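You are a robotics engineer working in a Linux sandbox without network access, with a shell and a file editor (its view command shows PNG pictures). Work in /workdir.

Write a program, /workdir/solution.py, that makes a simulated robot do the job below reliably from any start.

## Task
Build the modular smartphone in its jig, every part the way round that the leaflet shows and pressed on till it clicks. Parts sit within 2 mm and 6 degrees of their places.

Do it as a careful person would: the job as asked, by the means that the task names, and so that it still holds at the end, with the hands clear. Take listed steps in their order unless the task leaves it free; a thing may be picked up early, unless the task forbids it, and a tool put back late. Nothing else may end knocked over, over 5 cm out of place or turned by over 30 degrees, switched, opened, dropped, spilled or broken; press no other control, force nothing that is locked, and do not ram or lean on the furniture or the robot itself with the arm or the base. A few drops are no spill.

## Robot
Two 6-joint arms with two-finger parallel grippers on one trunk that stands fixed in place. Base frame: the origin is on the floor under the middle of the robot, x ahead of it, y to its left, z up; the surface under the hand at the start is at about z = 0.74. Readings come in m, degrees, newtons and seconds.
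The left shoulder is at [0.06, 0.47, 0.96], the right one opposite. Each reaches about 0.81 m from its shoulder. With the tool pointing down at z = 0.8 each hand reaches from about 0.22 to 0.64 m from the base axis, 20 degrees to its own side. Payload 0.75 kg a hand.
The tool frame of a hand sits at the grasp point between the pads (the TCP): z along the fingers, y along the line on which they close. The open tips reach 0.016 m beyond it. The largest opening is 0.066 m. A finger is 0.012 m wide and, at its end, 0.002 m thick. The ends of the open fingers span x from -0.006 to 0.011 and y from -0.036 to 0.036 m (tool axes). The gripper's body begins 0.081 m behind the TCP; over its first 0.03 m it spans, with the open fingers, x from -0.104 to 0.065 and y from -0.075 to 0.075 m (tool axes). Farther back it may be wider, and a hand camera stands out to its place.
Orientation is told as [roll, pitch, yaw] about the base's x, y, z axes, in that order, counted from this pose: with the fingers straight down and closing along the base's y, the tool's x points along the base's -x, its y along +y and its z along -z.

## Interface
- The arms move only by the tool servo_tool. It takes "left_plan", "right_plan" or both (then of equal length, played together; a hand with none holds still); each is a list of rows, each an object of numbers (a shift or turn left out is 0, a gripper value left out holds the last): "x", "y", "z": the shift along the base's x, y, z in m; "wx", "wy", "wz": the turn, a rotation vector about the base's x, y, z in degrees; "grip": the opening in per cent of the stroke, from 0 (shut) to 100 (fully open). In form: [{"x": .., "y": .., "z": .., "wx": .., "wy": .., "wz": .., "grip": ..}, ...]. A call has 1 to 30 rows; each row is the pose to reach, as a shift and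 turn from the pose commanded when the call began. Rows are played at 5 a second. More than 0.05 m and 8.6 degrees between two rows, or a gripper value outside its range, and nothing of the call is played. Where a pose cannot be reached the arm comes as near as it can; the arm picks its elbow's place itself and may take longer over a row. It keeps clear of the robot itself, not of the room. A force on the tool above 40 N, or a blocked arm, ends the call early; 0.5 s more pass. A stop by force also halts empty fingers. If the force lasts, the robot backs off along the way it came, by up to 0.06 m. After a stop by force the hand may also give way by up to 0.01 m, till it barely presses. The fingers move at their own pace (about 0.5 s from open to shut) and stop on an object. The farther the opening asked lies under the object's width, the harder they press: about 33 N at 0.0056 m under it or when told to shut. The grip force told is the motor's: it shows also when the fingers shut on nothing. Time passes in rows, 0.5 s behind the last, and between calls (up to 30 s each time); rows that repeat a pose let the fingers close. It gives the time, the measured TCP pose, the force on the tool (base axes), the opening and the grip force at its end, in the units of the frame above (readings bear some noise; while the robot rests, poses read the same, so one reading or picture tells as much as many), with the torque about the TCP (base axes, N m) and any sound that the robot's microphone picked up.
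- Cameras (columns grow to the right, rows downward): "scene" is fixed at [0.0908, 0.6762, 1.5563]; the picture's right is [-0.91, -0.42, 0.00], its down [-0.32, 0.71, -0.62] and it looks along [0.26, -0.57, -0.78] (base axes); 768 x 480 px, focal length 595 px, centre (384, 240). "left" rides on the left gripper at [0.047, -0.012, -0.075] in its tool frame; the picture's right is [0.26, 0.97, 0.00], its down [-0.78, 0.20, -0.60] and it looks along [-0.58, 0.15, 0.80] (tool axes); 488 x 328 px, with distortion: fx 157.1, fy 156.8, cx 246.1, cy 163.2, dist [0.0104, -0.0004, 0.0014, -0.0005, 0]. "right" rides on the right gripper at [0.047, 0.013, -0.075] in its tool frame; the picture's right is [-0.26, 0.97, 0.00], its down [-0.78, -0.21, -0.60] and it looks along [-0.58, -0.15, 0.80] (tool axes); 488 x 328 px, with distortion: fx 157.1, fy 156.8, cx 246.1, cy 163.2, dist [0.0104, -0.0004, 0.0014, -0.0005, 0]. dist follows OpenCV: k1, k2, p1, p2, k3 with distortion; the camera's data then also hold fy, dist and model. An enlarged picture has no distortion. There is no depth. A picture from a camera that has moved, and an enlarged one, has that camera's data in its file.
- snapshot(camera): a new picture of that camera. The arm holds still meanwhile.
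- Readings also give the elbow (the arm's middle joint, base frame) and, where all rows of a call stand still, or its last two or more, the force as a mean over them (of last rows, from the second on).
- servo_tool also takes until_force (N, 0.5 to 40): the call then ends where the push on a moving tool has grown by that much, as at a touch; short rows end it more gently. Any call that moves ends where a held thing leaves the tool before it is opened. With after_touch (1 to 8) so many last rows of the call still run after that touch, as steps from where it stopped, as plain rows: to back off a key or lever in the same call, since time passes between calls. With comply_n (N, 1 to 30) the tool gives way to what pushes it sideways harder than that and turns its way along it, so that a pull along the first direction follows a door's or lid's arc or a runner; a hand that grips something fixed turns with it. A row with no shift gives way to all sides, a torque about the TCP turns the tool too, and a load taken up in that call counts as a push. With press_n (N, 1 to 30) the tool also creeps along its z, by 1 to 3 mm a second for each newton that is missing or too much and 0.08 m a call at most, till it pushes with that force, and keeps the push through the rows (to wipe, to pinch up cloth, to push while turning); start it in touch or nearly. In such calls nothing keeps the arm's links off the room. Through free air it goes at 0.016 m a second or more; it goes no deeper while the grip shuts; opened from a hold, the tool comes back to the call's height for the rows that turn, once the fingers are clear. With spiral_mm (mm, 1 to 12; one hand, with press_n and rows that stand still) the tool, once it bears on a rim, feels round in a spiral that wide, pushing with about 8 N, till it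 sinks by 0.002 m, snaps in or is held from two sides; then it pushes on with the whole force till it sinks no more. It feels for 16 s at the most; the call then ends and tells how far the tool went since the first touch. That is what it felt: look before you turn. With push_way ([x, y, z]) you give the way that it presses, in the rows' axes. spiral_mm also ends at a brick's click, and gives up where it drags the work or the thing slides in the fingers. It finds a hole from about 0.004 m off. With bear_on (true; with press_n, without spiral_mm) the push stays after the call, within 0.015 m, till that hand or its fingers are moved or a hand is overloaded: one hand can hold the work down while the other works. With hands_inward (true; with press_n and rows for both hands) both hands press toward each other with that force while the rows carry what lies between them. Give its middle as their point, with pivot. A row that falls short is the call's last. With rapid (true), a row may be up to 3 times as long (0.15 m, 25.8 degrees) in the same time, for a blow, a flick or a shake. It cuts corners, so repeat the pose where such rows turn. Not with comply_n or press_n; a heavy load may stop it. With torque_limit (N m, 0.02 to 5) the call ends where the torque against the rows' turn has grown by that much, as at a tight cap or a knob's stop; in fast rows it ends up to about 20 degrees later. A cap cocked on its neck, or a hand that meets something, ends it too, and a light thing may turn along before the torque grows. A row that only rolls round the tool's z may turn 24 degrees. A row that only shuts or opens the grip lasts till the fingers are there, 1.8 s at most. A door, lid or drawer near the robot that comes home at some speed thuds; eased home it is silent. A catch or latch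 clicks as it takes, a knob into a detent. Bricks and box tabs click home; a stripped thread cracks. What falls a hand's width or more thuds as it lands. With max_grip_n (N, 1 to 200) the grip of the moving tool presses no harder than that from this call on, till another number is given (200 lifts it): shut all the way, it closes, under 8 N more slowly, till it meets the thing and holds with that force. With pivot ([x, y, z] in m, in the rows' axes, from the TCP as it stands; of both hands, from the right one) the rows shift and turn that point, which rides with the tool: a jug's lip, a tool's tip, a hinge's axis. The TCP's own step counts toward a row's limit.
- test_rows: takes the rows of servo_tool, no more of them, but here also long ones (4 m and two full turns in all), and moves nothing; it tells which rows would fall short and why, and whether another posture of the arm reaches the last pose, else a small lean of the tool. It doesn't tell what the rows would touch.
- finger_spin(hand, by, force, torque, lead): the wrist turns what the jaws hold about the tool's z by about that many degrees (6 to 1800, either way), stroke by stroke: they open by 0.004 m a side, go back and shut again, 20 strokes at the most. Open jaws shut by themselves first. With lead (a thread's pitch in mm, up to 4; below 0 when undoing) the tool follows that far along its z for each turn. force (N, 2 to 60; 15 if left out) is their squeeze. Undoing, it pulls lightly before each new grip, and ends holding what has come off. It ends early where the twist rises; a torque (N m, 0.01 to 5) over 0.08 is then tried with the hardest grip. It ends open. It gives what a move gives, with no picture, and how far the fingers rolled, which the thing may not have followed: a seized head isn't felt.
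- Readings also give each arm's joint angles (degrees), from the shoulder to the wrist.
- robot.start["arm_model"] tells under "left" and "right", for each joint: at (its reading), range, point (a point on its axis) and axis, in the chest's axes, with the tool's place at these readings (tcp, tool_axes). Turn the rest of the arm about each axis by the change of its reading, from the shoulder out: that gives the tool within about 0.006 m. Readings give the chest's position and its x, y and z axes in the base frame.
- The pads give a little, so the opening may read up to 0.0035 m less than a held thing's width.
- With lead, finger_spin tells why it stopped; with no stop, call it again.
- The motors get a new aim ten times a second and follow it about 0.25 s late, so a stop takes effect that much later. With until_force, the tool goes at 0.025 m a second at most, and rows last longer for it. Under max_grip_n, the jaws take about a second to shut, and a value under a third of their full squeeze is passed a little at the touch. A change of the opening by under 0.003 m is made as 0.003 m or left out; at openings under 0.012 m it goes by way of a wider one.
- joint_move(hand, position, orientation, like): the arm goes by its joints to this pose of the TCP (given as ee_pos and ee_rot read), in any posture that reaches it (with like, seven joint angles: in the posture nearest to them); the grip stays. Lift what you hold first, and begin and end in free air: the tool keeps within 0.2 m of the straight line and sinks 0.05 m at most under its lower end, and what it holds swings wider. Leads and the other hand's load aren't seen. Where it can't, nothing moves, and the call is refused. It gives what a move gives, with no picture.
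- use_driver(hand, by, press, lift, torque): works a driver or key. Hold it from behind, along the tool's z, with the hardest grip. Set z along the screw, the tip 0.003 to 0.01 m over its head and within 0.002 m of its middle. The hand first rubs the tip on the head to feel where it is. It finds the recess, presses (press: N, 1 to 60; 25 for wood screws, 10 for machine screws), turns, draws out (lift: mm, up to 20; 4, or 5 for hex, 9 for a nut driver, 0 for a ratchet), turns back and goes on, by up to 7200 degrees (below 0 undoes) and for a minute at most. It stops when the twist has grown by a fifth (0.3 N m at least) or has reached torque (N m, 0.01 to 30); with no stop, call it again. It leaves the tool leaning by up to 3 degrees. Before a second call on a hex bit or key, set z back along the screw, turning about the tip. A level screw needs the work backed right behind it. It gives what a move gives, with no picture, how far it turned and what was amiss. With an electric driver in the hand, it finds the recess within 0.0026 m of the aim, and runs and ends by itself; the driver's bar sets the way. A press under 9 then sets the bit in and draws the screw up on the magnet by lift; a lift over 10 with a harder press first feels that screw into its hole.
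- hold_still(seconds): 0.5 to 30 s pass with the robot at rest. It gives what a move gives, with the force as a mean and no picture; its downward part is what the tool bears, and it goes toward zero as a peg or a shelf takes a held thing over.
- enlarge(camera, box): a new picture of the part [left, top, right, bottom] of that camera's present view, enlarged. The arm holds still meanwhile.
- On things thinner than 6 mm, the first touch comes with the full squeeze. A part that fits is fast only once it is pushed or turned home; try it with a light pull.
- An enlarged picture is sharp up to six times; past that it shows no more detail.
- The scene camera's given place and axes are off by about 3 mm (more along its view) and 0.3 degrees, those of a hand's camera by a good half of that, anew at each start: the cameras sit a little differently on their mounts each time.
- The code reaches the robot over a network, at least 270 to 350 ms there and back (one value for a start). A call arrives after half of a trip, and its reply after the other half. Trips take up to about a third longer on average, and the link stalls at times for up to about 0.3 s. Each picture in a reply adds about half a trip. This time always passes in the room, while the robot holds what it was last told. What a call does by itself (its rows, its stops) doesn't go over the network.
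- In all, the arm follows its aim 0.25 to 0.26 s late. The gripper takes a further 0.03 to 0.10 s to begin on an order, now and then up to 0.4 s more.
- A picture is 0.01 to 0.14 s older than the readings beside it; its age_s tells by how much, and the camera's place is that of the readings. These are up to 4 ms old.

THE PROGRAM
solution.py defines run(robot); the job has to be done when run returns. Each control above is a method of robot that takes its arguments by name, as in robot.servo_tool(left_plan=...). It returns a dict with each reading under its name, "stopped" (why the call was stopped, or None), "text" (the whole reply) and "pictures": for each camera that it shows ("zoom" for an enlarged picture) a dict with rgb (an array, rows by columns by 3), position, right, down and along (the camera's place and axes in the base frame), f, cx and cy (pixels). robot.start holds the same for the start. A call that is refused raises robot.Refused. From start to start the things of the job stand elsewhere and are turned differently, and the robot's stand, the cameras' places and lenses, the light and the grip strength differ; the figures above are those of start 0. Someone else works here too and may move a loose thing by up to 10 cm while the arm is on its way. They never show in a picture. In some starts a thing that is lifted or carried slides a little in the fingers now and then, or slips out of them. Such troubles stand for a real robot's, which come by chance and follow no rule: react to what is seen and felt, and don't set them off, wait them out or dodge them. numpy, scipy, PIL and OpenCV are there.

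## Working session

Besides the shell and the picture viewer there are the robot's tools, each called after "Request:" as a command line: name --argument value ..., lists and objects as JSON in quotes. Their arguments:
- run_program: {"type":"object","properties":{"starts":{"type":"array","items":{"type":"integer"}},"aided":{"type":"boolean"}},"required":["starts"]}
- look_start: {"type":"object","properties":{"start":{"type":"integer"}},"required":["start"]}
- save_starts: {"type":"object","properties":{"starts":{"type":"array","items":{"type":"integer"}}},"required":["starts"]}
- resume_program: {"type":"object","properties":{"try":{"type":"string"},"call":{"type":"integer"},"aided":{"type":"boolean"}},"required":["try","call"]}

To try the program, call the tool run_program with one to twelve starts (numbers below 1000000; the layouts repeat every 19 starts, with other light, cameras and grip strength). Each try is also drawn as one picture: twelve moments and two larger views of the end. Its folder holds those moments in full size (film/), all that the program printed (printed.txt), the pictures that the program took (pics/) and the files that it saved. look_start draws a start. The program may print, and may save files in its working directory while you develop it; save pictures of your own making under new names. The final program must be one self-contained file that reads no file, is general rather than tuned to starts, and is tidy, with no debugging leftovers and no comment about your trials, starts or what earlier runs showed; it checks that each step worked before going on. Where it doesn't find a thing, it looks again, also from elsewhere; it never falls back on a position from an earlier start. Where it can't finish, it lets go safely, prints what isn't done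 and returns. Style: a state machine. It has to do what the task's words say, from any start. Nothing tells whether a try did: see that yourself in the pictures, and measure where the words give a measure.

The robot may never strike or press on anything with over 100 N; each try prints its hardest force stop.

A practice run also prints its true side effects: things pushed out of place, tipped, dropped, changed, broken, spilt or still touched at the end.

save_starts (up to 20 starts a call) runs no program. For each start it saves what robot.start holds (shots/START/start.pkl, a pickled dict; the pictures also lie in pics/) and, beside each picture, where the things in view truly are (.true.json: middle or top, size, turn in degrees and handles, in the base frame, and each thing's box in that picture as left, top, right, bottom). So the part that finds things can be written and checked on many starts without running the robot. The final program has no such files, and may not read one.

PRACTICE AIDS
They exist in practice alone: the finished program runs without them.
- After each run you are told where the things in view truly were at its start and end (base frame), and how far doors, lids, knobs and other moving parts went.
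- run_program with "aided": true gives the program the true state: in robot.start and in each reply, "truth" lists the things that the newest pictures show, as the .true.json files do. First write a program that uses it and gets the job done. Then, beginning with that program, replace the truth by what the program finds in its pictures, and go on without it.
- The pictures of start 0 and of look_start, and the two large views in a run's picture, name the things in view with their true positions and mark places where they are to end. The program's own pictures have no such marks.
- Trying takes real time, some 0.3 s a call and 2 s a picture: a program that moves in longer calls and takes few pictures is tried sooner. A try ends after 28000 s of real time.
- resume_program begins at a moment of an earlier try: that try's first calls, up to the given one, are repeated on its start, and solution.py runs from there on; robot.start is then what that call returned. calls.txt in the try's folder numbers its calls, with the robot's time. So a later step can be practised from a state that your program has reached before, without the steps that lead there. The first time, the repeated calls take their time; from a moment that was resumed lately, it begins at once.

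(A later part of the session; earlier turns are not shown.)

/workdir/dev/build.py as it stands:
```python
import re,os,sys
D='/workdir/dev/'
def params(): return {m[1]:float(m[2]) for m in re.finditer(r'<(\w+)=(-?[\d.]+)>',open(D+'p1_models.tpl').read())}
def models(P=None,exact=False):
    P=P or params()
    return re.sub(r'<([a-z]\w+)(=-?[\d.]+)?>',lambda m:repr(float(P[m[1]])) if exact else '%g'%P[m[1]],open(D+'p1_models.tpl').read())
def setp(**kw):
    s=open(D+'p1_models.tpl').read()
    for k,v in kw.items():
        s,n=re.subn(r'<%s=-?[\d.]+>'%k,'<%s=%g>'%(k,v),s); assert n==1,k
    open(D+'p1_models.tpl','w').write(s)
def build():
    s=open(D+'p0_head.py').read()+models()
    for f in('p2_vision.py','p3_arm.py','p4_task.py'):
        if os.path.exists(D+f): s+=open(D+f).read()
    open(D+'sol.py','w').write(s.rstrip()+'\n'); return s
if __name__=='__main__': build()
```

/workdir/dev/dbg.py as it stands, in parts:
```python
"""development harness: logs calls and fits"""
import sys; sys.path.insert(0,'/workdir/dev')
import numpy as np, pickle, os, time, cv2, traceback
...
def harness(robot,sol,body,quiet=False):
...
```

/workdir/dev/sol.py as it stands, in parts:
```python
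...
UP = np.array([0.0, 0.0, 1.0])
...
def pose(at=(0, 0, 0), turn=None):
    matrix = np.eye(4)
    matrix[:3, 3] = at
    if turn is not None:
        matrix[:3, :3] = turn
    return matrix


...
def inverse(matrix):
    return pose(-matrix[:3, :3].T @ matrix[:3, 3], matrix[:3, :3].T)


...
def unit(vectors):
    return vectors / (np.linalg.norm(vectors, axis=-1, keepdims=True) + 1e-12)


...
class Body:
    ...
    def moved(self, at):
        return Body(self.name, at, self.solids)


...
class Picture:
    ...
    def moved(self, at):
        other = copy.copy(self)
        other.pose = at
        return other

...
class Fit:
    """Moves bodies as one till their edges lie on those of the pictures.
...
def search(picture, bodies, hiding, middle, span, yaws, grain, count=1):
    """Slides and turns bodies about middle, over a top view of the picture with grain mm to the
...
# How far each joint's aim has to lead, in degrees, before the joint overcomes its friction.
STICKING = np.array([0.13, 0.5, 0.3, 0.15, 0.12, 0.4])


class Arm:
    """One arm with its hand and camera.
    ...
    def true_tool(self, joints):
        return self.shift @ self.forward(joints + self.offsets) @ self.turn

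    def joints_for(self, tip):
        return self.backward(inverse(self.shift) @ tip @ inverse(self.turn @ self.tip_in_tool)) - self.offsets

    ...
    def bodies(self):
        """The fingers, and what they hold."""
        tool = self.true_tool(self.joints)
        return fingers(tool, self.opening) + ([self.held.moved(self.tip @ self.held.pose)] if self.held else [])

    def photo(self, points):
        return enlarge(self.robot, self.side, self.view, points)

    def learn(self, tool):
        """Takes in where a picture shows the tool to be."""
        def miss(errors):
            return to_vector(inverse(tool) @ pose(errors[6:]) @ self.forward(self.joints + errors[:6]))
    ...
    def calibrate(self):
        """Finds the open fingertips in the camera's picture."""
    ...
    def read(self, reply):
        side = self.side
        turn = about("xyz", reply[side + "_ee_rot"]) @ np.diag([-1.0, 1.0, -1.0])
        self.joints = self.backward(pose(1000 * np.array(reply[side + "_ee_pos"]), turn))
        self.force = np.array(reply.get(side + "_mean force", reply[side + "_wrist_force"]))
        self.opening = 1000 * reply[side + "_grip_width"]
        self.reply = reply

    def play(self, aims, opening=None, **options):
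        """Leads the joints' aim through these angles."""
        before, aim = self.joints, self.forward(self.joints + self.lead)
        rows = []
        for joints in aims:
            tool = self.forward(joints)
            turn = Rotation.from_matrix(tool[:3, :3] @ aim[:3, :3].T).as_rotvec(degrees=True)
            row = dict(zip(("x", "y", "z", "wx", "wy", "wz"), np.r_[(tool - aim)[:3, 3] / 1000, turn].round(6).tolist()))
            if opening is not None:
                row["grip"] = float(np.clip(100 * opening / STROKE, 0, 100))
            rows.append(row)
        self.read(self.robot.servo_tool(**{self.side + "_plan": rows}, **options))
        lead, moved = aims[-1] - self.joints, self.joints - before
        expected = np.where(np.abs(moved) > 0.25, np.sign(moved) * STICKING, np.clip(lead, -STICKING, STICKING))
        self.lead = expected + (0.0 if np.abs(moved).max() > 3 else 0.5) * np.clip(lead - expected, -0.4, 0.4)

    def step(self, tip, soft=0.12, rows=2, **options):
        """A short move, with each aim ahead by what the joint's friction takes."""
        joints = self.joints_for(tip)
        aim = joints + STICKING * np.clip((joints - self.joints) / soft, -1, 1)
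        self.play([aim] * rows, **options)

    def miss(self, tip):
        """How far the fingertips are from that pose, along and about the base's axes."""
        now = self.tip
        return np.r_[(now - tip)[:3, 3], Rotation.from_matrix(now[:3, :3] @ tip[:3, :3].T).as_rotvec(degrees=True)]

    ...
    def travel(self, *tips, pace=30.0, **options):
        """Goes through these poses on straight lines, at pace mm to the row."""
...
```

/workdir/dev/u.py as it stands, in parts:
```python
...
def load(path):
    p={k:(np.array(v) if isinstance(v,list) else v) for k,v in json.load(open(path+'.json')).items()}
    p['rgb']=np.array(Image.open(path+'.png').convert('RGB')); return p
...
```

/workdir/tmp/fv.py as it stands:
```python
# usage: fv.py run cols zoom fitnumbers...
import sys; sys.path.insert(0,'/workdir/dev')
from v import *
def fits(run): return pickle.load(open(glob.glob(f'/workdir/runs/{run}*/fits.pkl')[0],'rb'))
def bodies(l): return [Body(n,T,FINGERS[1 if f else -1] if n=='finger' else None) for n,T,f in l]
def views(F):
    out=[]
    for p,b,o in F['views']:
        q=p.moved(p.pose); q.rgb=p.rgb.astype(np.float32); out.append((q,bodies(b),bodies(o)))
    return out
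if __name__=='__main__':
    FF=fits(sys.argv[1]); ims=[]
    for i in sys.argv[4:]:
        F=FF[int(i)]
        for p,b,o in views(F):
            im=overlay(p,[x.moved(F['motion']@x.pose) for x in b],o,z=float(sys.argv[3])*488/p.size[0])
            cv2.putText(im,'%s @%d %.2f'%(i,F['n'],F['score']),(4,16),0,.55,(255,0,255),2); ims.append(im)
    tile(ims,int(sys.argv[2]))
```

Request:
run_program --starts '[3]' --aided true

```text
start 3: the program ran to its end; ended at 189 s after 133 calls; force stops 1, the hardest at 40 N; side effects: none; picture: runs/017_start3/film.png
truly, at the start (base frame, m): slim black battery middle [0.3, -0.275, 0.743], turned -71.0 degrees; green logic board middle [0.445, 0.375, 0.754], turned -75.0 degrees; blue socket board middle [0.316, 0.336, 0.755], turned -75.0 degrees; large silver camera middle [0.319, -0.009, 0.755], turned -86.0 degrees; gold camera middle [0.366, 0.416, 0.755], turned -75.0 degrees; small red camera middle [0.323, -0.069, 0.755], turned -86.0 degrees; grey earpiece middle [0.377, 0.357, 0.754], turned -75.0 degrees; black speaker box middle [0.407, -0.118, 0.755], turned -86.0 degrees; white card reader middle [0.351, 0.474, 0.754], turned -75.0 degrees; purple headphone module middle [0.333, -0.129, 0.755], turned -86.0 degrees; copper vibration module middle [0.434, 0.434, 0.754], turned -75.0 degrees; chip shield middle [0.419, 0.492, 0.754], turned -75.0 degrees; amber flex strip middle [0.261, -0.074, 0.755], turned -86.0 degrees; orange back shell middle [0.3, 0.146, 0.751], turned -73.0 degrees; black lens bezel middle [0.29, 0.432, 0.754], turned -75.0 degrees; smartphone frame middle [0.423, 0.14, 0.757], turned -90.0 degrees
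truly, at the end (base frame, m): slim black battery middle [0.3, -0.275, 0.743], turned -71.0 degrees; green logic board middle [0.42, 0.179, 0.762], turned -91.0 degrees; blue socket board middle [0.316, 0.336, 0.755], turned -75.0 degrees; large silver camera middle [0.319, -0.009, 0.755], turned -86.0 degrees; gold camera middle [0.447, 0.176, 0.763], turned -90.0 degrees; small red camera middle [0.323, -0.069, 0.755], turned -86.0 degrees; grey earpiece middle [0.422, 0.204, 0.762], turned -89.0 degrees; black speaker box middle [0.407, -0.118, 0.755], turned -86.0 degrees; white card reader middle [0.351, 0.474, 0.754], turned -75.0 degrees; purple headphone module middle [0.333, -0.129, 0.755], turned -86.0 degrees; copper vibration module middle [0.434, 0.434, 0.754], turned -75.0 degrees; chip shield middle [0.419, 0.492, 0.754], turned -75.0 degrees; amber flex strip middle [0.261, -0.074, 0.755], turned -86.0 degrees; orange back shell middle [0.3, 0.146, 0.751], turned -73.0 degrees; black lens bezel middle [0.29, 0.432, 0.754], turned -75.0 degrees; smartphone frame middle [0.423, 0.14, 0.757], turned -90.0 degrees
's z of: [300.0, -40.0]"]
   fit#36 @121 ['jig', 'gold camera'] score 0.49 n 2201 [ 0.36 -0.45 -0.17 -0.63 -0.27  0.12] sd [0.01 0.02 0.04]
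   offsets [-1.16  0.27  0.69  3.1  -2.76 -1.61] [-3.99 -1.59  2.98] left over [ 0.2  -0.15 -0.17] [ 0.07  0.12 -0.16]
   fit#37 @122 ['earpiece'] score 0.32 n 248 [ 0.96 -2.66 -0.1   1.1   2.08 -1.1 ] sd [0.36 0.06 0.71]
held [-0.3   2.95  0.6  -0.58  2.99  0.48]
122 now t 172.1 [-1.55 -2.73  2.46  1.3  -2.09 -0.69] F [-1.3   1.39  2.3 ] open 14.8 32.9 None | ["left joints allow a turn about the tool's z of: [300.0, -40.0]"]
123 opened t 175.1 [-1.58 -2.63  0.37  1.39 -2.08 -0.7 ] F [-1.34  0.83  4.07] open 18.9 0.4 None | ["left joints allow a turn about the tool's z of: [300.0, -40.0]"]
   fit#38 @125 ['jig', 'gold camera'] score 0.38 n 1814 [ 0.18  0.1   0.66  0.04 -0.1  -0.04] sd [0.02 0.02 0.04]
   fit#39 @125 ['earpiece'] score 0.90 n 163 [ 1.52 -0.18  1.14  0.13 -8.18 -0.23] sd [0.18 0.04 0.22]
127 settled 1 t 179.8 [-0.36  0.07 -1.   -0.04  0.2  -0.08] F [ 3.53 -3.09 -2.29] open 0.0 25.9 None | ["left joints allow a turn about the tool's z of: [290.0, -50.0]"]
128 press 4 t 181.7 [ 1.73 -2.37  2.74 -0.77 -0.58 -0.01] F [ 1.73 -1.61  2.65] open 0.0 25.9 None | ["left joints allow a turn about the tool's z of: [290.0, -50.0]"]
129 press 12 t 183.5 [ 1.94 -2.41  2.67 -0.87 -0.68 -0.01] F [-2.58  1.49 13.07] open 0.0 25.7 None | ["left joints allow a turn about the tool's z of: [290.0, -50.0]"]
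130 press 20 t 185.4 [ 2.06 -2.53  2.59 -0.88 -0.77 -0.02] F [-5.71  3.82 20.35] open 0.0 25.6 None | ["left joints allow a turn about the tool's z of: [290.0, -50.0]"]
131 press 28 t 187.2 [ 2.27 -2.58  2.51 -0.98 -0.87 -0.02] F [-9.76  6.81 28.02] open 0.0 25.8 None | ["left joints allow a turn about the tool's z of: [290.0, -50.0]"]
132 clear t 188.2  F [ 2.4 -1.  -0.3] open 40.0 0.1 stopped in row 1 (left hand): the force on the tool passed its limit at 40 N (the readings are from after the stop); the commanded pose is now the measured one | ["left joints allow a turn about the tool's z of: [300.0, -50.0]", 'stops so far: 1, the hardest at 40 N', 'stopped in row 1 (left hand): the force on the tool passed its limit at 40 N (the readings are from after the stop); the commanded pose is now the measured one']
   fit#40 @133 ['jig', 'gold camera'] score 0.31 n 1775 [ 0.8   0.22 -0.44  0.63  0.06 -0.21] sd [0.02 0.02 0.04]
   fit#41 @133 ['earpiece'] score 0.25 n 149 [ 0.99 -0.64  0.25 -1.84  6.49  1.79] sd [0.22 0.12 0.56]
```

```bash
cd /workdir && sed 's/| \["left joints allow[^"]*"/|/' runs/017_start3/printed.txt | cut -c1-190 | head -100
```

```text
   fit#0 @3 ['finger', 'finger'] score 0.89 n 138 [ 1.03 -0.15  1.43 -0.02  0.    0.05] sd [0.03 0.03 0.09]
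True
search 0.677270770072937
   fit#1 @4 ['jig'] score 0.93 n 1094 [ 0.86  0.11  2.14 -3.59 -0.48 -0.97] sd [0.05 0.04 0.11]
   offsets [-1.34 -0.18  0.59  3.1  -2.54 -1.62] [-4.13  0.8  -1.32] left over [-0.67  0.13 -0.08] [-0.   -0.1  -0.05]
search 0.5704750418663025
   fit#2 @6 ['jig'] score 0.96 n 1213 [-0.8   0.55 -0.56  0.25  0.09 -2.1 ] sd [0.03 0.05 0.11]
   offsets [-1.31 -0.23  0.58  3.01 -2.39 -1.63] [-3.56  0.35 -1.54] left over [ 0.32 -0.28  0.14] [-0.13 -0.01 -0.07]
search 0.3091268539428711
   fit#3 @8 ['left board', 'logic board'] score 0.86 n 580 [ 0.63 -0.64 -1.62 -0.02 -0.09 -1.89] sd [0.03 0.06 0.07]
   offsets [-1.3   0.01  0.81  3.03 -2.8  -1.62] [-3.39 -0.32  1.79] left over [ 0.02 -0.71  0.46] [-0.07 -0.06  0.03]
   fit#4 @9 ['gold camera'] score 0.62 n 255 [-0.06  0.15 -0.05 -0.   -0.    1.19] sd [0.08 0.04 0.23]
12 settled 3 t 21.7 [ 1.05  0.25  0.86  0.06 -0.25 -0.18] F [ 3.56 -0.26 -2.26] open 26.0 0.1 None |]
   fit#5 @13 ['gold camera'] score 0.49 n 302 [-0.09 -0.34 -0.05  0.   -0.    0.04] sd [0.08 0.03 0.19]
14 settled 1 t 23.8 [-0.14 -0.55 -0.09 -0.06 -0.15  0.24] F [0.86 0.63 1.38] open 26.0 0.1 None |]
15 closed t 25.9 [-0.68 -0.54 -0.79 -0.09 -0.06  0.34] F [0.15 0.9  4.71] open 10.8 32.6 None |]
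held [-0.33 -0.8  -0.79 -0.03 -0.1   0.34]
16 lifted t 27.3  F [-0.7  0.7 -2.7] open 10.8 32.8 None |]
   fit#6 @17 ['gold camera'] score 0.68 n 232 [ 0.82 -0.84  0.63  0.32 -2.16  0.25] sd [0.09 0.08 0.18]
held [ 0.44  0.05 -1.42  0.28  2.06  0.09]
   fit#7 @19 ['jig'] score 0.91 n 796 [ 0.6   0.19 -1.    0.07  0.13  0.07] sd [0.07 0.05 0.12]
   offsets [-1.29  0.08  0.74  3.05 -2.74 -1.64] [-3.45 -0.39  1.89] left over [ 0.23 -0.13 -0.3 ] [-0.1  -0.14 -0.03]
   fit#8 @20 ['gold camera'] score 0.76 n 230 [ 0.04  0.01  0.08 -0.   -0.15 -0.02] sd [0.1  0.07 0.17]
held [ 0.47  0.04 -1.5   0.28  2.21  0.11]
25 settled 5 t 39.6 [-0.65  0.61 -0.51  0.11  0.03 -0.09] F [-1.72  1.49 -0.13] open 10.8 32.8 None |]
   fit#9 @26 ['jig'] score 0.74 n 970 [-0.45  0.55 -0.09  0.4   0.16  0.13] sd [0.03 0.02 0.06]
   offsets [-1.26  0.14  0.64  3.03 -2.58 -1.63] [-3.36 -0.7   1.82] left over [ 0.78 -0.57 -0.23] [-0.38 -0.23 -0.13]
32 settled 6 t 49.3 [-0.17 -0.14  0.03  0.06  0.14 -0.08] F [ 0.38 -0.43 -0.81] open 10.8 32.7 None |]
33 down t 50.9 [ 2.71 -2.17  2.57 -0.57 -0.64 -0.14] F [-1.72  0.97  0.95] open 10.8 33.4 None |]
   fit#10 @34 ['jig'] score 0.77 n 936 [ 0.28 -0.04 -0.14 -0.03  0.1  -0.05] sd [0.03 0.02 0.06]
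   offsets [-1.24  0.18  0.58  3.04 -2.46 -1.63] [-3.28 -0.91  1.75] left over [ 0.67 -0.33 -0.19] [-0.28 -0.26 -0.06]
   fit#11 @35 ['gold camera'] score 0.66 n 233 [ 0.16  0.04  0.23  0.23 -0.37 -0.16] sd [0.19 0.08 0.27]
held [ 0.61  0.   -1.74  0.52  2.58  0.27]
35 now t 50.9 [ 2.73 -2.04  2.67 -0.83 -0.9  -0.35] F [-1.72  0.97  0.95] open 10.8 33.4 None |]
36 opened t 53.6 [ 4.38 -3.33  2.15 -1.14 -1.38 -0.69] F [-0.97  0.42  1.99] open 14.8 0.0 None |]
   fit#12 @38 ['jig'] score 0.69 n 970 [ 0.05 -0.3   0.47 -0.19 -0.13 -0.02] sd [0.03 0.01 0.07]
   fit#13 @38 ['gold camera'] score 0.77 n 251 [ 2.17  0.25  1.21 -0.68 -4.57  3.06] sd [0.16 0.04 0.23]
42 settled 3 t 61.1 [-0.1   0.39 -0.04  0.07  0.04  0.6 ] F [ 1.71 -1.31 -1.2 ] open 10.9 33.0 None |]
43 press 4 t 62.9 [ 3.05 -1.85 -0.49 -0.56 -0.73  0.66] F [ 0.77 -0.25  0.44] open 10.9 33.3 None |]
44 press 12 t 64.8 [ 3.85 -2.88 -2.93 -0.78 -1.02  0.64] F [-3.54  2.7  11.66] open 10.8 33.1 None |]
45 press 20 t 66.7 [ 4.04 -3.   -3.03 -0.88 -1.02  0.63] F [-6.4   5.48 19.72] open 10.8 33.2 None |]
46 press 28 t 68.6 [ 5.2  -3.83 -3.16 -1.09 -1.41  0.63] F [-9.97  7.54 27.01] open 10.8 33.3 None |]
47 clear t 69.8  F [ 3.2 -1.5 -0.5] open 39.8 0.1 None |]
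   fit#14 @48 ['jig'] score 0.65 n 1328 [-1.01 -0.97 -0.49  0.3   0.23 -0.15] sd [0.03 0.01 0.06]
   fit#15 @48 ['gold camera'] score 0.18 n 206 [-0.63  0.66 -0.4   1.43 -0.93  0.51] sd [0.34 0.22 0.49]
   fit#16 @50 ['left board', 'logic board'] score 0.93 n 407 [-0.35 -1.67  1.6  -0.64  0.27  0.07] sd [0.12 0.07 0.18]
   offsets [-1.18  0.25  0.59  3.05 -2.54 -1.56] [-3.72 -1.56  2.64] left over [-1.05  0.42  1.  ] [ 0.27 -0.44  0.03]
   fit#17 @51 ['logic board'] score 0.85 n 648 [ 0.12  0.15  0.12 -0.   -0.    0.04] sd [0.02 0.04 0.1 ]
53 settled 2 t 78.7 [ 0.06  0.42 -1.15  0.3   0.23 -0.41] F [-0.6  -0.44 -2.44] open 37.1 0.0 None |]
   fit#18 @54 ['logic board'] score 0.84 n 652 [ 0.07 -0.11 -0.3  -0.   -0.   -0.04] sd [0.02 0.04 0.1 ]
58 settled 4 t 85.1 [ 0.76 -0.44  0.18 -0.17 -0.08  0.02] F [ 1.51 -0.89  0.43] open 37.1 0.0 None |]
59 closed t 87.2 [-0.62 -0.05  0.35 -0.14  0.24  0.02] F [ 0.03 -0.32  1.16] open 22.7 31.8 None |]
held [-0.62 -0.11  0.35 -0.08 -0.27  0.02]
60 lifted t 88.7  F [ 1.2 -0.1 -2.3] open 22.7 32.1 None |]
   fit#19 @61 ['logic board'] score 0.88 n 637 [-0.16 -1.37  0.33 -1.27 -0.13  0.01] sd [0.03 0.06 0.11]
held [0.73 0.05 0.02 0.05 1.01 0.01]
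   fit#20 @63 ['jig', 'gold camera'] score 0.87 n 1020 [ 0.39  0.15 -1.01  0.37 -0.08  0.13] sd [0.06 0.05 0.08]
   offsets [-1.2   0.23  0.62  3.09 -2.58 -1.61] [-3.76 -1.52  2.65] left over [-0.59  0.17 -0.04] [-0.09 -0.31 -0.1 ]
   fit#21 @64 ['logic board'] score 0.73 n 693 [-0.03  0.    0.05  1.14  0.49 -0.05] sd [0.03 0.05 0.11]
held [ 0.74  0.07 -0.03 -0.44 -0.14  0.06]
69 settled 5 t 100.7 [-0.95 -0.15 -0.32  0.17  0.08 -0.27] F [ 0.36 -0.83 -0.25] open 22.7 32.4 None |]
   fit#22 @70 ['jig', 'gold camera'] score 0.75 n 1080 [ 0.04 -0.47  0.35 -0.29  0.11 -0.11] sd [0.02 0.02 0.08]
   offsets [-1.21  0.19  0.68  3.11 -2.67 -1.63] [-3.67 -1.4   2.71] left over [-0.62  0.69  0.15] [ 0.17 -0.36  0.01]
77 settled 7 t 111.6 [ 0.29 -0.42 -0.75 -0.04 -0.13 -0.2 ] F [ 3.49 -2.32 -1.73] open 22.7 32.4 None |]
78 down t 113.2 [ 0.51 -0.87  2.11 -0.36 -0.51 -0.32] F [ 1.46 -0.69 -0.04] open 22.7 32.0 None |]
   fit#23 @79 ['jig', 'gold camera'] score 0.74 n 1109 [ 0.08 -0.54 -0.96  0.1  -0.01  0.1 ] sd [0.02 0.02 0.08]
   offsets [-1.22  0.19  0.72  3.13 -2.74 -1.67] [-3.63 -1.27  2.77] left over [-0.5   1.04 -0.67] [ 0.06 -0.32 -0.08]
   fit#24 @80 ['logic board'] score 0.69 n 689 [ 0.   -0.12  0.11 -0.66 -0.04  0.07] sd [0.03 0.06 0.12]
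held [ 0.85  0.06 -0.14 -0.39  0.52 -0.01]
80 now t 113.2 [ 0.49 -0.35  1.25 -0.29  0.17 -0.15] F [ 1.46 -0.69 -0.04] open 22.7 32.0 None |]
81 opened t 115.9 [ 1.   -0.79  1.06 -0.4   0.07 -0.15] F [-0.84  0.67  1.5 ] open 26.8 0.0 None |]
   fit#25 @83 ['jig', 'gold camera'] score 0.80 n 1316 [ 0.04 -0.15 -0.02  0.01  0.08 -0.07] sd [0.02 0.02 0.06]
   fit#26 @83 ['logic board'] score 0.77 n 571 [ 0.1  -0.13  1.26 -0.01 -0.16 -0.21] sd [0.04 0.09 0.17]
87 settled 3 t 123.5 [ 0.27 -0.75 -0.48  0.03 -0.07 -0.  ] F [ 4.07 -3.06 -2.12] open 22.7 33.6 None |]
88 press 4 t 125.4 [ 3.69 -3.8   2.94 -0.91 -1.14 -0.02] F [ 2.4  -1.93 -0.26] open 22.7 32.9 None |]
89 press 12 t 127.2 [ 4.66 -4.43 -0.8  -1.13 -1.42 -0.16] F [-2.27  2.86 12.78] open 22.7 33.1 None |]
90 press 20 t 129.1 [ 4.76 -4.43 -0.9  -1.12 -1.42 -0.25] F [-4.83  4.89 20.06] open 22.7 33.3 None |]
91 press 28 t 130.9 [ 6.38 -5.63 -3.42 -1.45 -1.9  -0.29] F [-6.76  6.9  25.14] open 22.9 32.4 None |]
92 clear t 132.2  F [ 3.1 -6.1 -1.5] open 39.3 0.1 None |]
   fit#27 @93 ['jig', 'gold camera'] score 0.57 n 1622 [-0.13  1.11  0.75 -0.01 -0.02  0.02] sd [0.02 0.02 0.07]
   fit#28 @93 ['logic board'] score 0.18 n 551 [ 2.97 -2.04  6.33 21.22  0.4  -1.03] sd [0.09 0.06 0.24]
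   fit#29 @95 ['left board', 'socket board'] score 0.89 n 313 [-0.91  0.42  0.01  0.08 -0.45 -0.12] sd [0.07 0.18 0.11]
   offsets [-1.25  0.17  0.8   3.16 -2.87 -1.7 ] [-3.54 -1.14  2.9 ] left over [ 0.03 -0.55  0.04] [-0.05  0.15  0.08]
   fit#30 @96 ['earpiece'] score 0.60 n 239 [ 0.02  0.03 -0.08  0.   -0.    0.03] sd [0.07 0.03 0.2 ]
99 settled 3 t 143.5 [-1.32 -0.63 -0.53  0.27  0.07 -0.36] F [ 0.86  0.79 -2.63] open 30.2 0.0 None |]
   fit#31 @100 ['earpiece'] score 0.67 n 267 [-0.2  -0.56 -0.08 -0.   -0.    0.16] sd [0.07 0.02 0.16]
105 settled 5 t 151.3 [ 0.07 -0.53  0.37 -0.03 -0.18 -0.17] F [ 3.26 -1.56 -2.26] open 30.2 0.1 None |]
106 closed t 153.4 [ 0.32 -0.6   0.31 -0.18 -0.42 -0.08] F [ 2.62 -1.35 -0.31] open 14.8 32.8 None |]
held [-0.67  0.15  0.31 -0.36 -0.28 -0.08]
107 lifted t 154.9  F [-0.6  0.8 -3.1] open 14.8 33.7 None |]
   fit#32 @108 ['earpiece'] score 0.99 n 153 [ 0.01 -0.18 -0.63 -1.43 -2.01  0.42] sd [0.14 0.11 0.28]
held [-0.72  0.3   0.94 -1.79  1.73 -0.51]
   fit#33 @110 ['jig', 'gold camera'] score 0.62 n 1790 [ 0.07  0.52 -0.23  0.35  0.29  0.06] sd [0.05 0.06 0.08]
   offsets [-1.23  0.21  0.76  3.14 -2.82 -1.67] [-3.64 -1.26  2.95] left over [ 0.7  -0.59 -0.04] [-0.35 -0.12  0.03]
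   fit#34 @111 ['earpiece'] score 0.22 n 207 [-0.53  0.03  0.3   0.05 -3.33  0.04] sd [0.26 0.13 0.39]
held [-1.35  0.27  0.67 -1.72  5.06 -0.6 ]
113 settled 2 t 162.3 [-0.74 -0.38 -0.51 -0.03 -0.15  0.38] F [-2.64  2.28  0.13] open 14.8 33.2 None |]
   fit#35 @114 ['jig', 'gold camera'] score 0.48 n 2310 [ 0.04  0.05 -0.11  0.28  0.04  0.11] sd [0.01 0.02 0.04]
   offsets [-1.15  0.27  0.69  3.11 -2.74 -1.59] [-4.04 -1.64  2.99] left over [ 0.89 -0.63  0.01] [-0.55 -0.13 -0.07]
119 settled 5 t 170.4 [-0.27  0.03  0.71  0.01  0.03  0.4 ] F [-0.68  0.8   0.54] open 14.8 33.1 None |]
```

```bash
cd /workdir && python tmp/fv.py 017 3 1 1 2 3 5 6 7 9 10 11 12 13 14
```

```text
(no output)
```

View /workdir/tmp/a.png

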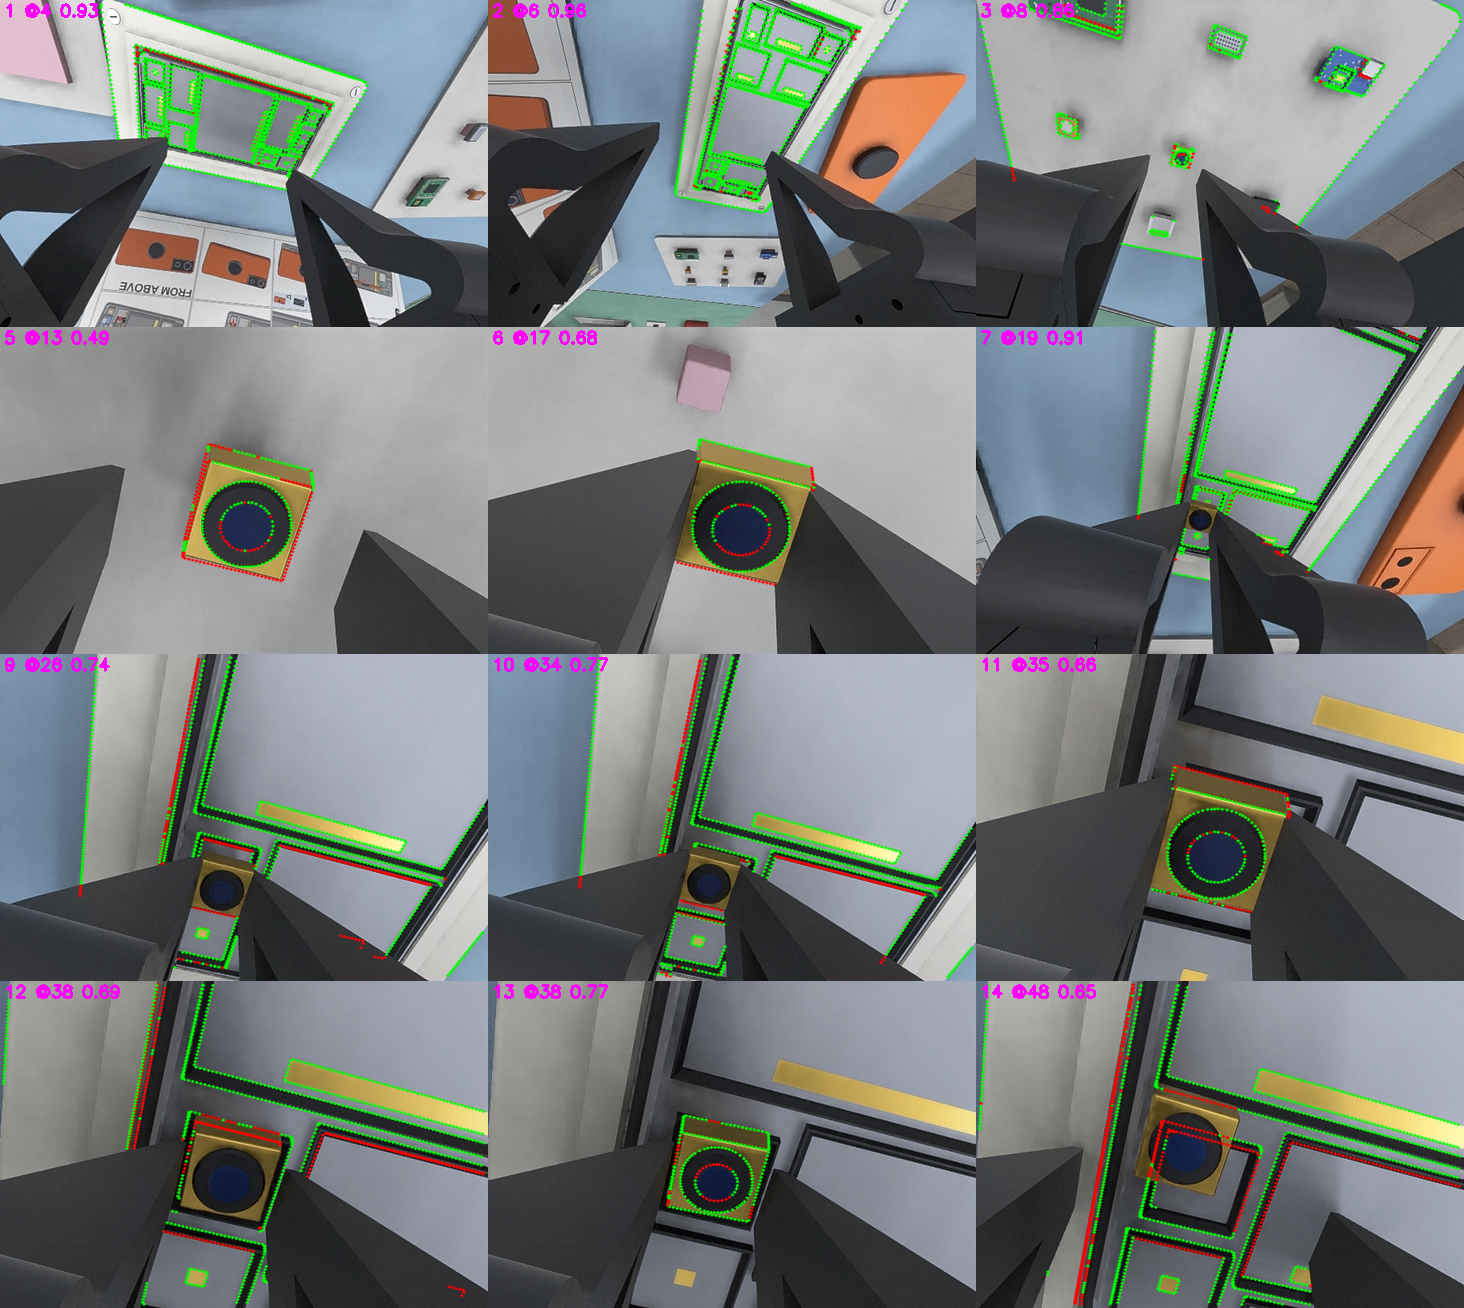

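```bash
cd /workdir
python - <<'E'
s=open('dev/p3_arm.py').read()
s=s.replace('''STICKING = np.array([0.13, 0.5, 0.3, 0.15, 0.12, 0.4])
''','''STICKING = np.array([0.13, 0.5, 0.3, 0.15, 0.12, 0.4])
STIFFNESS = np.radians([43, 265, 227, 78, 37, 10])  # N m to the degree
''')
s=s.replace('''    def play(self, aims, opening=None, **options):
        """Leads the joints' aim through these angles."""''','''    def play(self, aims, opening=None, touching=False, **options):
        """Leads the joints' aim through these angles. Only a move that ends in free air tells where the aim truly lies."""''')
s=s.replace('''        self.lead = expected + (0.0 if np.abs(moved).max() > 3 else 0.5) * np.clip(lead - expected, -0.4, 0.4)
''','''        if self.reply["stopped"]:
            self.lead = np.zeros(6)
        elif touching:
            self.lead = lead
        else:
            self.lead = expected + (0.0 if np.abs(moved).max() > 3 else 0.5) * np.clip(lead - expected, -0.4, 0.4)

    def leaning(self, joints, force):
        """How far the joints' aims have to lead for the fingertips to push with this force."""
        def tip(angles):
            return (self.true_tool(angles) @ self.tip_in_tool)[:3, 3]
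        levers = np.degrees([tip(joints + step) - tip(joints - step) for step in 0.5 * np.eye(6)]) / 1000
        return levers @ force / STIFFNESS
''')
open('dev/p3_arm.py','w').write(s)
E
cat > solution.py <<'E'
import sys; sys.path.insert(0,'/workdir/dev')
import dbg, sol, pickle
from sol import *
def run(robot): dbg.harness(robot,sol,body)
DOWN=np.diag([-1.,1,-1])
def around(p,r): return p+r*np.array(list(itertools.product((-1,1),(-1,1),(0,))))
def body(robot):
    T=pickle.load(open('/workdir/tmp/layouts.pkl','rb'))[3]
    W={n:Body(n,p) for n,p in T.items()}
    L,R=Arm(robot,'left'),Arm(robot,'right'); a=L
    R.travel(pose((300,-420,1000),DOWN))
    def register(names,span=90,coarse=False):
        pic=a.photo(around(a.tip[:3,3]*(1,1,0)+(0,0,750),span)); B=[W[n] for n in names]; hide=a.bodies()
        M=np.eye(4)
        if coarse:
            sc,M=search(pic,B,hide,B[0].pose[:3,3],40,range(-10,11,4),1.5)[0]
        fit=Fit([(pic,[b.moved(M@b.pose) for b in B],hide)],M@B[0].pose if coarse else a.tip,(10,10,10,4,4,4) if coarse else (3,3,2,.5,.5,.7),(16,10,6,4,2) if coarse else (8,4,2))
        if fit.score>.4: a.learn(inverse(fit.motion@M)@a.true_tool(a.joints))
    def settle(tip,tol,tries=25):
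        for i in range(tries):
            a.step(tip,rows=3); m=a.miss(tip)
            if np.all(np.abs(m[[0,1,2,5]])<tol): break
        return i+1
    up=lambda tip,d: pose(d*UP)@tip
    jig=W['jig'].pose
    a.travel(pose(jig[:3,3]+80*UP,DOWN)); print(a.calibrate()); register(['jig'],130,True)
    tip=pose(jig[:3,3],DOWN)
    a.travel(up(tip,15),opening=0); register(['jig'],80); settle(up(tip,6),(1,1,1,1)); register(['jig'],60)
    def report(tag,E):
        E=np.array(E); u=unit((tip[:3,3]-a.shoulder)[:2]); r=E[:,:2]@u; t=E[:,:2]@(-u[1],u[0])
        print(tag,'\n rad',r,'sd %.2f'%r.std(),'\n tan',t,'sd %.2f'%t.std(),'\n z  ',E[:,2],'\n yaw',E[:,5],'\n Fz ',E[:,8], E[:,9:].ravel())
    q=a.joints_for(tip); lean=a.leaning(q,-UP); print(q,lean,a.joints_for(up(tip,5))-q)
    for tag,n in (('V1',4),('V2',10),('V2b',20)):
        E=[]
        for i in range(10):
            top=a.joints_for(up(tip,5)); s=np.where(np.abs(q-top)>.2,np.sign(q-top),1)
            back=np.minimum(s*(top-q),-.12)*s+q
            aims=[back-s*STICKING]*2+[back+(q-back)*k+s*STICKING for k in np.linspace(0,1,n)]+[q+s*STICKING+lean*f for f in(1,2,3,3)]
            a.play(aims,touching=True); E.append(np.r_[a.miss(tip),a.force])
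        report(tag,E)
    for tag in('V3','V4'):
        E=[]
        for i in range(10):
            if tag=='V3':
                hover=a.true_tool(q-np.array([0,.36,0,0,0,0]))@a.tip_in_tool
            else: hover=up(tip,3)
            a.step(up(hover,2),rows=3); n=settle(hover,(.4,.4,1,1)); q0=a.joints; m0=a.miss(hover)
            d=np.array([0,.36,0,0,0,0]) if tag=='V3' else (q-a.joints_for(hover))*(0,1,0,0,1,0)
            ff=np.sign(d)*STICKING
            aims=[q0+ff*.5]+[q0+ff+d*k for k in np.linspace(0,1,5)]+[q0+ff+d+lean*f for f in(1,2,3,3)]
            a.play(aims,touching=True); E.append(np.r_[a.miss(tip)-m0*(1,1,0,0,0,1),a.force,n])
        report(tag,E)
    a.travel(up(tip,30))
E
python dev/build.py
```

```text
(no output)
```

Request:
run_program --starts '[3]' --aided true

```text
start 3: the program ran to its end; ended at 470 s after 243 calls; force stops 0; side effects: none; picture: runs/018_start3/film.png
truly, at the start (base frame, m): slim black battery middle [0.3, -0.275, 0.743], turned -71.0 degrees; green logic board middle [0.445, 0.375, 0.754], turned -75.0 degrees; blue socket board middle [0.316, 0.336, 0.755], turned -75.0 degrees; large silver camera middle [0.319, -0.009, 0.755], turned -86.0 degrees; gold camera middle [0.366, 0.416, 0.755], turned -75.0 degrees; small red camera middle [0.323, -0.069, 0.755], turned -86.0 degrees; grey earpiece middle [0.377, 0.357, 0.754], turned -75.0 degrees; black speaker box middle [0.407, -0.118, 0.755], turned -86.0 degrees; white card reader middle [0.351, 0.474, 0.754], turned -75.0 degrees; purple headphone module middle [0.333, -0.129, 0.755], turned -86.0 degrees; copper vibration module middle [0.434, 0.434, 0.754], turned -75.0 degrees; chip shield middle [0.419, 0.492, 0.754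], turned -75.0 degrees; amber flex strip middle [0.261, -0.074, 0.755], turned -86.0 degrees; orange back shell middle [0.3, 0.146, 0.751], turned -73.0 degrees; black lens bezel middle [0.29, 0.432, 0.754], turned -75.0 degrees; smartphone frame middle [0.423, 0.14, 0.757], turned -90.0 degrees
truly, at the end (base frame, m): slim black battery middle [0.3, -0.275, 0.743], turned -71.0 degrees; green logic board middle [0.445, 0.375, 0.754], turned -75.0 degrees; blue socket board middle [0.316, 0.336, 0.755], turned -75.0 degrees; large silver camera middle [0.319, -0.009, 0.755], turned -86.0 degrees; gold camera middle [0.366, 0.416, 0.755], turned -75.0 degrees; small red camera middle [0.323, -0.069, 0.755], turned -86.0 degrees; grey earpiece middle [0.377, 0.357, 0.754], turned -75.0 degrees; black speaker box middle [0.407, -0.118, 0.755], turned -86.0 degrees; white card reader middle [0.351, 0.474, 0.754], turned -75.0 degrees; purple headphone module middle [0.333, -0.129, 0.755], turned -86.0 degrees; copper vibration module middle [0.434, 0.434, 0.754], turned -75.0 degrees; chip shield middle [0.419, 0.492, 0.754], turned -75.0 degrees; amber flex strip middle [0.261, -0.074, 0.755], turned -86.0 degrees; orange back shell middle [0.3, 0.146, 0.751], turned -73.0 degrees; black lens bezel middle [0.29, 0.432, 0.754], turned -75.0 degrees; smartphone frame middle [0.423, 0.14, 0.757], turned -90.0 degrees
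   fit#0 @3 ['finger', 'finger'] score 0.87 n 138 [ 1.03 -0.16  1.43 -0.02  0.    0.05] sd [0.03 0.03 0.09]
True
   fit#1 @4 ['jig'] score 0.93 n 1093 [ 0.88  0.09  2.09 -3.63 -0.45 -0.94] sd [0.05 0.04 0.11]
   fit#2 @6 ['jig'] score 0.90 n 2062 [ 0.47 -0.19 -0.16  0.07 -0.14  0.07] sd [0.04 0.04 0.04]
   fit#3 @13 ['jig'] score 0.91 n 2095 [-0.03  0.07  0.15  0.01 -0.17  0.01] sd [0.02 0.03 0.03]
[-40.54  53.88  69.57  -3.03  58.52 -40.21] [ 0.    0.11  0.06  0.   -0.    0.  ] [ 0.   -0.55 -0.05 -0.    0.6   0.  ]
V1 
 rad [ 1.08  3.45  1.53 -0.79  1.58  1.27  0.09  1.93  1.54  0.2 ] sd 1.10 
 tan [ 1.66  0.95  0.8   0.02  0.64  0.39 -0.45  0.68  0.67  0.26] sd 0.54 
 z   [-0.33 -0.13 -0.55 -0.38 -0.42 -0.52 -0.45 -0.53 -0.54 -0.58] 
 yaw [-0.27 -0.25 -0.06 -0.07 -0.27 -0.38 -0.47 -0.57 -0.37 -0.46] 
 Fz  [10.3  8.  12.2 10.5 11.  10.9  8.1 12.  10.7 13.2] []
V2 
 rad [ 0.47  1.16  1.53 -0.12 -0.02  0.95  2.16  0.63  0.93 -0.2 ] sd 0.72 
 tan [ 0.67  0.52 -0.19 -0.42 -0.48 -0.2   0.32  0.36  0.41 -0.07] sd 0.39 
 z   [-0.53 -0.43 -0.42 -0.47 -0.55 -0.35 -0.31 -0.12 -0.15 -0.49] 
 yaw [-0.28 -0.47 -0.37 -0.36 -0.27 -0.67 -0.37 -0.28 -0.26 -0.46] 
 Fz  [11.  10.5 10.4 13.8 11.6  9.9  8.9  9.3  8.  11.1] []
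V2b 
 rad [-0.24 -0.45  1.18  0.24  1.33  1.18  1.19  1.16  0.54 -0.2 ] sd 0.67 
 tan [ 0.01  0.11 -0.45 -1.1   0.32  0.84  0.18  0.34 -0.62 -0.8 ] sd 0.57 
 z   [-0.57 -0.57 -0.44 -0.46 -0.52 -0.4  -0.52 -0.43 -0.33 -0.58] 
 yaw [-0.27 -0.17 -0.67 -0.47 -0.47 -0.28 -0.38 -0.27 -0.38 -0.16] 
 Fz  [12.  12.4  9.6 11.2  8.6  8.6  9.9  8.9  9.4 11.8] []
V3 
 rad [ 0.66  1.34 -0.05 -0.36 -0.12  0.31 -0.01  1.2   0.04 -0.14] sd 0.56 
 tan [-0.63 -0.75 -0.34 -0.54 -0.55 -0.52 -0.21 -0.44 -0.94 -0.34] sd 0.20 
 z   [ 1.94  1.96  0.53  2.65  0.16  0.97 -0.33  2.17 -0.36  2.26] 
 yaw [ 0.1   0.1  -0.21  0.1   0.1   0.09 -0.01 -0.2  -0.1   0.1 ] 
 Fz  [1.3 1.  1.7 1.3 0.7 1.3 2.8 0.  2.8 1.4] [11.  1.  7. 10. 21.  2.  7.  2.  4. 10.]
V4 
 rad [ 0.95  0.48  3.05  1.27  0.3   1.13  0.67 -0.23 -0.38  1.83] sd 0.96 
 tan [-0.48 -0.56 -0.27 -0.38 -0.32 -0.08 -0.14 -0.42 -0.66  0.28] sd 0.26 
 z   [ 3.46  1.76  3.32  0.8   1.18 -0.42  2.18 -0.37  2.44  3.49] 
 yaw [ 0.    0.1  -0.01  0.09 -0.02 -0.02 -0.    0.18  0.09 -0.  ] 
 Fz  [0.9 1.2 0.8 1.9 0.1 6.9 0.7 3.9 1.8 1.9] [ 4. 14.  3. 11.  7. 15.  4. 21.  4.  1.]
```

```bash
cd /workdir && cat runs/018_start3/printed.txt | head -30
```

```text
   fit#0 @3 ['finger', 'finger'] score 0.87 n 138 [ 1.03 -0.16  1.43 -0.02  0.    0.05] sd [0.03 0.03 0.09]
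True
   fit#1 @4 ['jig'] score 0.93 n 1093 [ 0.88  0.09  2.09 -3.63 -0.45 -0.94] sd [0.05 0.04 0.11]
   fit#2 @6 ['jig'] score 0.90 n 2062 [ 0.47 -0.19 -0.16  0.07 -0.14  0.07] sd [0.04 0.04 0.04]
   fit#3 @13 ['jig'] score 0.91 n 2095 [-0.03  0.07  0.15  0.01 -0.17  0.01] sd [0.02 0.03 0.03]
[-40.54  53.88  69.57  -3.03  58.52 -40.21] [ 0.    0.11  0.06  0.   -0.    0.  ] [ 0.   -0.55 -0.05 -0.    0.6   0.  ]
V1 
 rad [ 1.08  3.45  1.53 -0.79  1.58  1.27  0.09  1.93  1.54  0.2 ] sd 1.10 
 tan [ 1.66  0.95  0.8   0.02  0.64  0.39 -0.45  0.68  0.67  0.26] sd 0.54 
 z   [-0.33 -0.13 -0.55 -0.38 -0.42 -0.52 -0.45 -0.53 -0.54 -0.58] 
 yaw [-0.27 -0.25 -0.06 -0.07 -0.27 -0.38 -0.47 -0.57 -0.37 -0.46] 
 Fz  [10.3  8.  12.2 10.5 11.  10.9  8.1 12.  10.7 13.2] []
V2 
 rad [ 0.47  1.16  1.53 -0.12 -0.02  0.95  2.16  0.63  0.93 -0.2 ] sd 0.72 
 tan [ 0.67  0.52 -0.19 -0.42 -0.48 -0.2   0.32  0.36  0.41 -0.07] sd 0.39 
 z   [-0.53 -0.43 -0.42 -0.47 -0.55 -0.35 -0.31 -0.12 -0.15 -0.49] 
 yaw [-0.28 -0.47 -0.37 -0.36 -0.27 -0.67 -0.37 -0.28 -0.26 -0.46] 
 Fz  [11.  10.5 10.4 13.8 11.6  9.9  8.9  9.3  8.  11.1] []
V2b 
 rad [-0.24 -0.45  1.18  0.24  1.33  1.18  1.19  1.16  0.54 -0.2 ] sd 0.67 
 tan [ 0.01  0.11 -0.45 -1.1   0.32  0.84  0.18  0.34 -0.62 -0.8 ] sd 0.57 
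 z   [-0.57 -0.57 -0.44 -0.46 -0.52 -0.4  -0.52 -0.43 -0.33 -0.58] 
 yaw [-0.27 -0.17 -0.67 -0.47 -0.47 -0.28 -0.38 -0.27 -0.38 -0.16] 
 Fz  [12.  12.4  9.6 11.2  8.6  8.6  9.9  8.9  9.4 11.8] []
V3 
 rad [ 0.66  1.34 -0.05 -0.36 -0.12  0.31 -0.01  1.2   0.04 -0.14] sd 0.56 
 tan [-0.63 -0.75 -0.34 -0.54 -0.55 -0.52 -0.21 -0.44 -0.94 -0.34] sd 0.20 
 z   [ 1.94  1.96  0.53  2.65  0.16  0.97 -0.33  2.17 -0.36  2.26] 
 yaw [ 0.1   0.1  -0.21  0.1   0.1   0.09 -0.01 -0.2  -0.1   0.1 ] 
 Fz  [1.3 1.  1.7 1.3 0.7 1.3 2.8 0.  2.8 1.4] [11.  1.  7. 10. 21.  2.  7.  2.  4. 10.]
```

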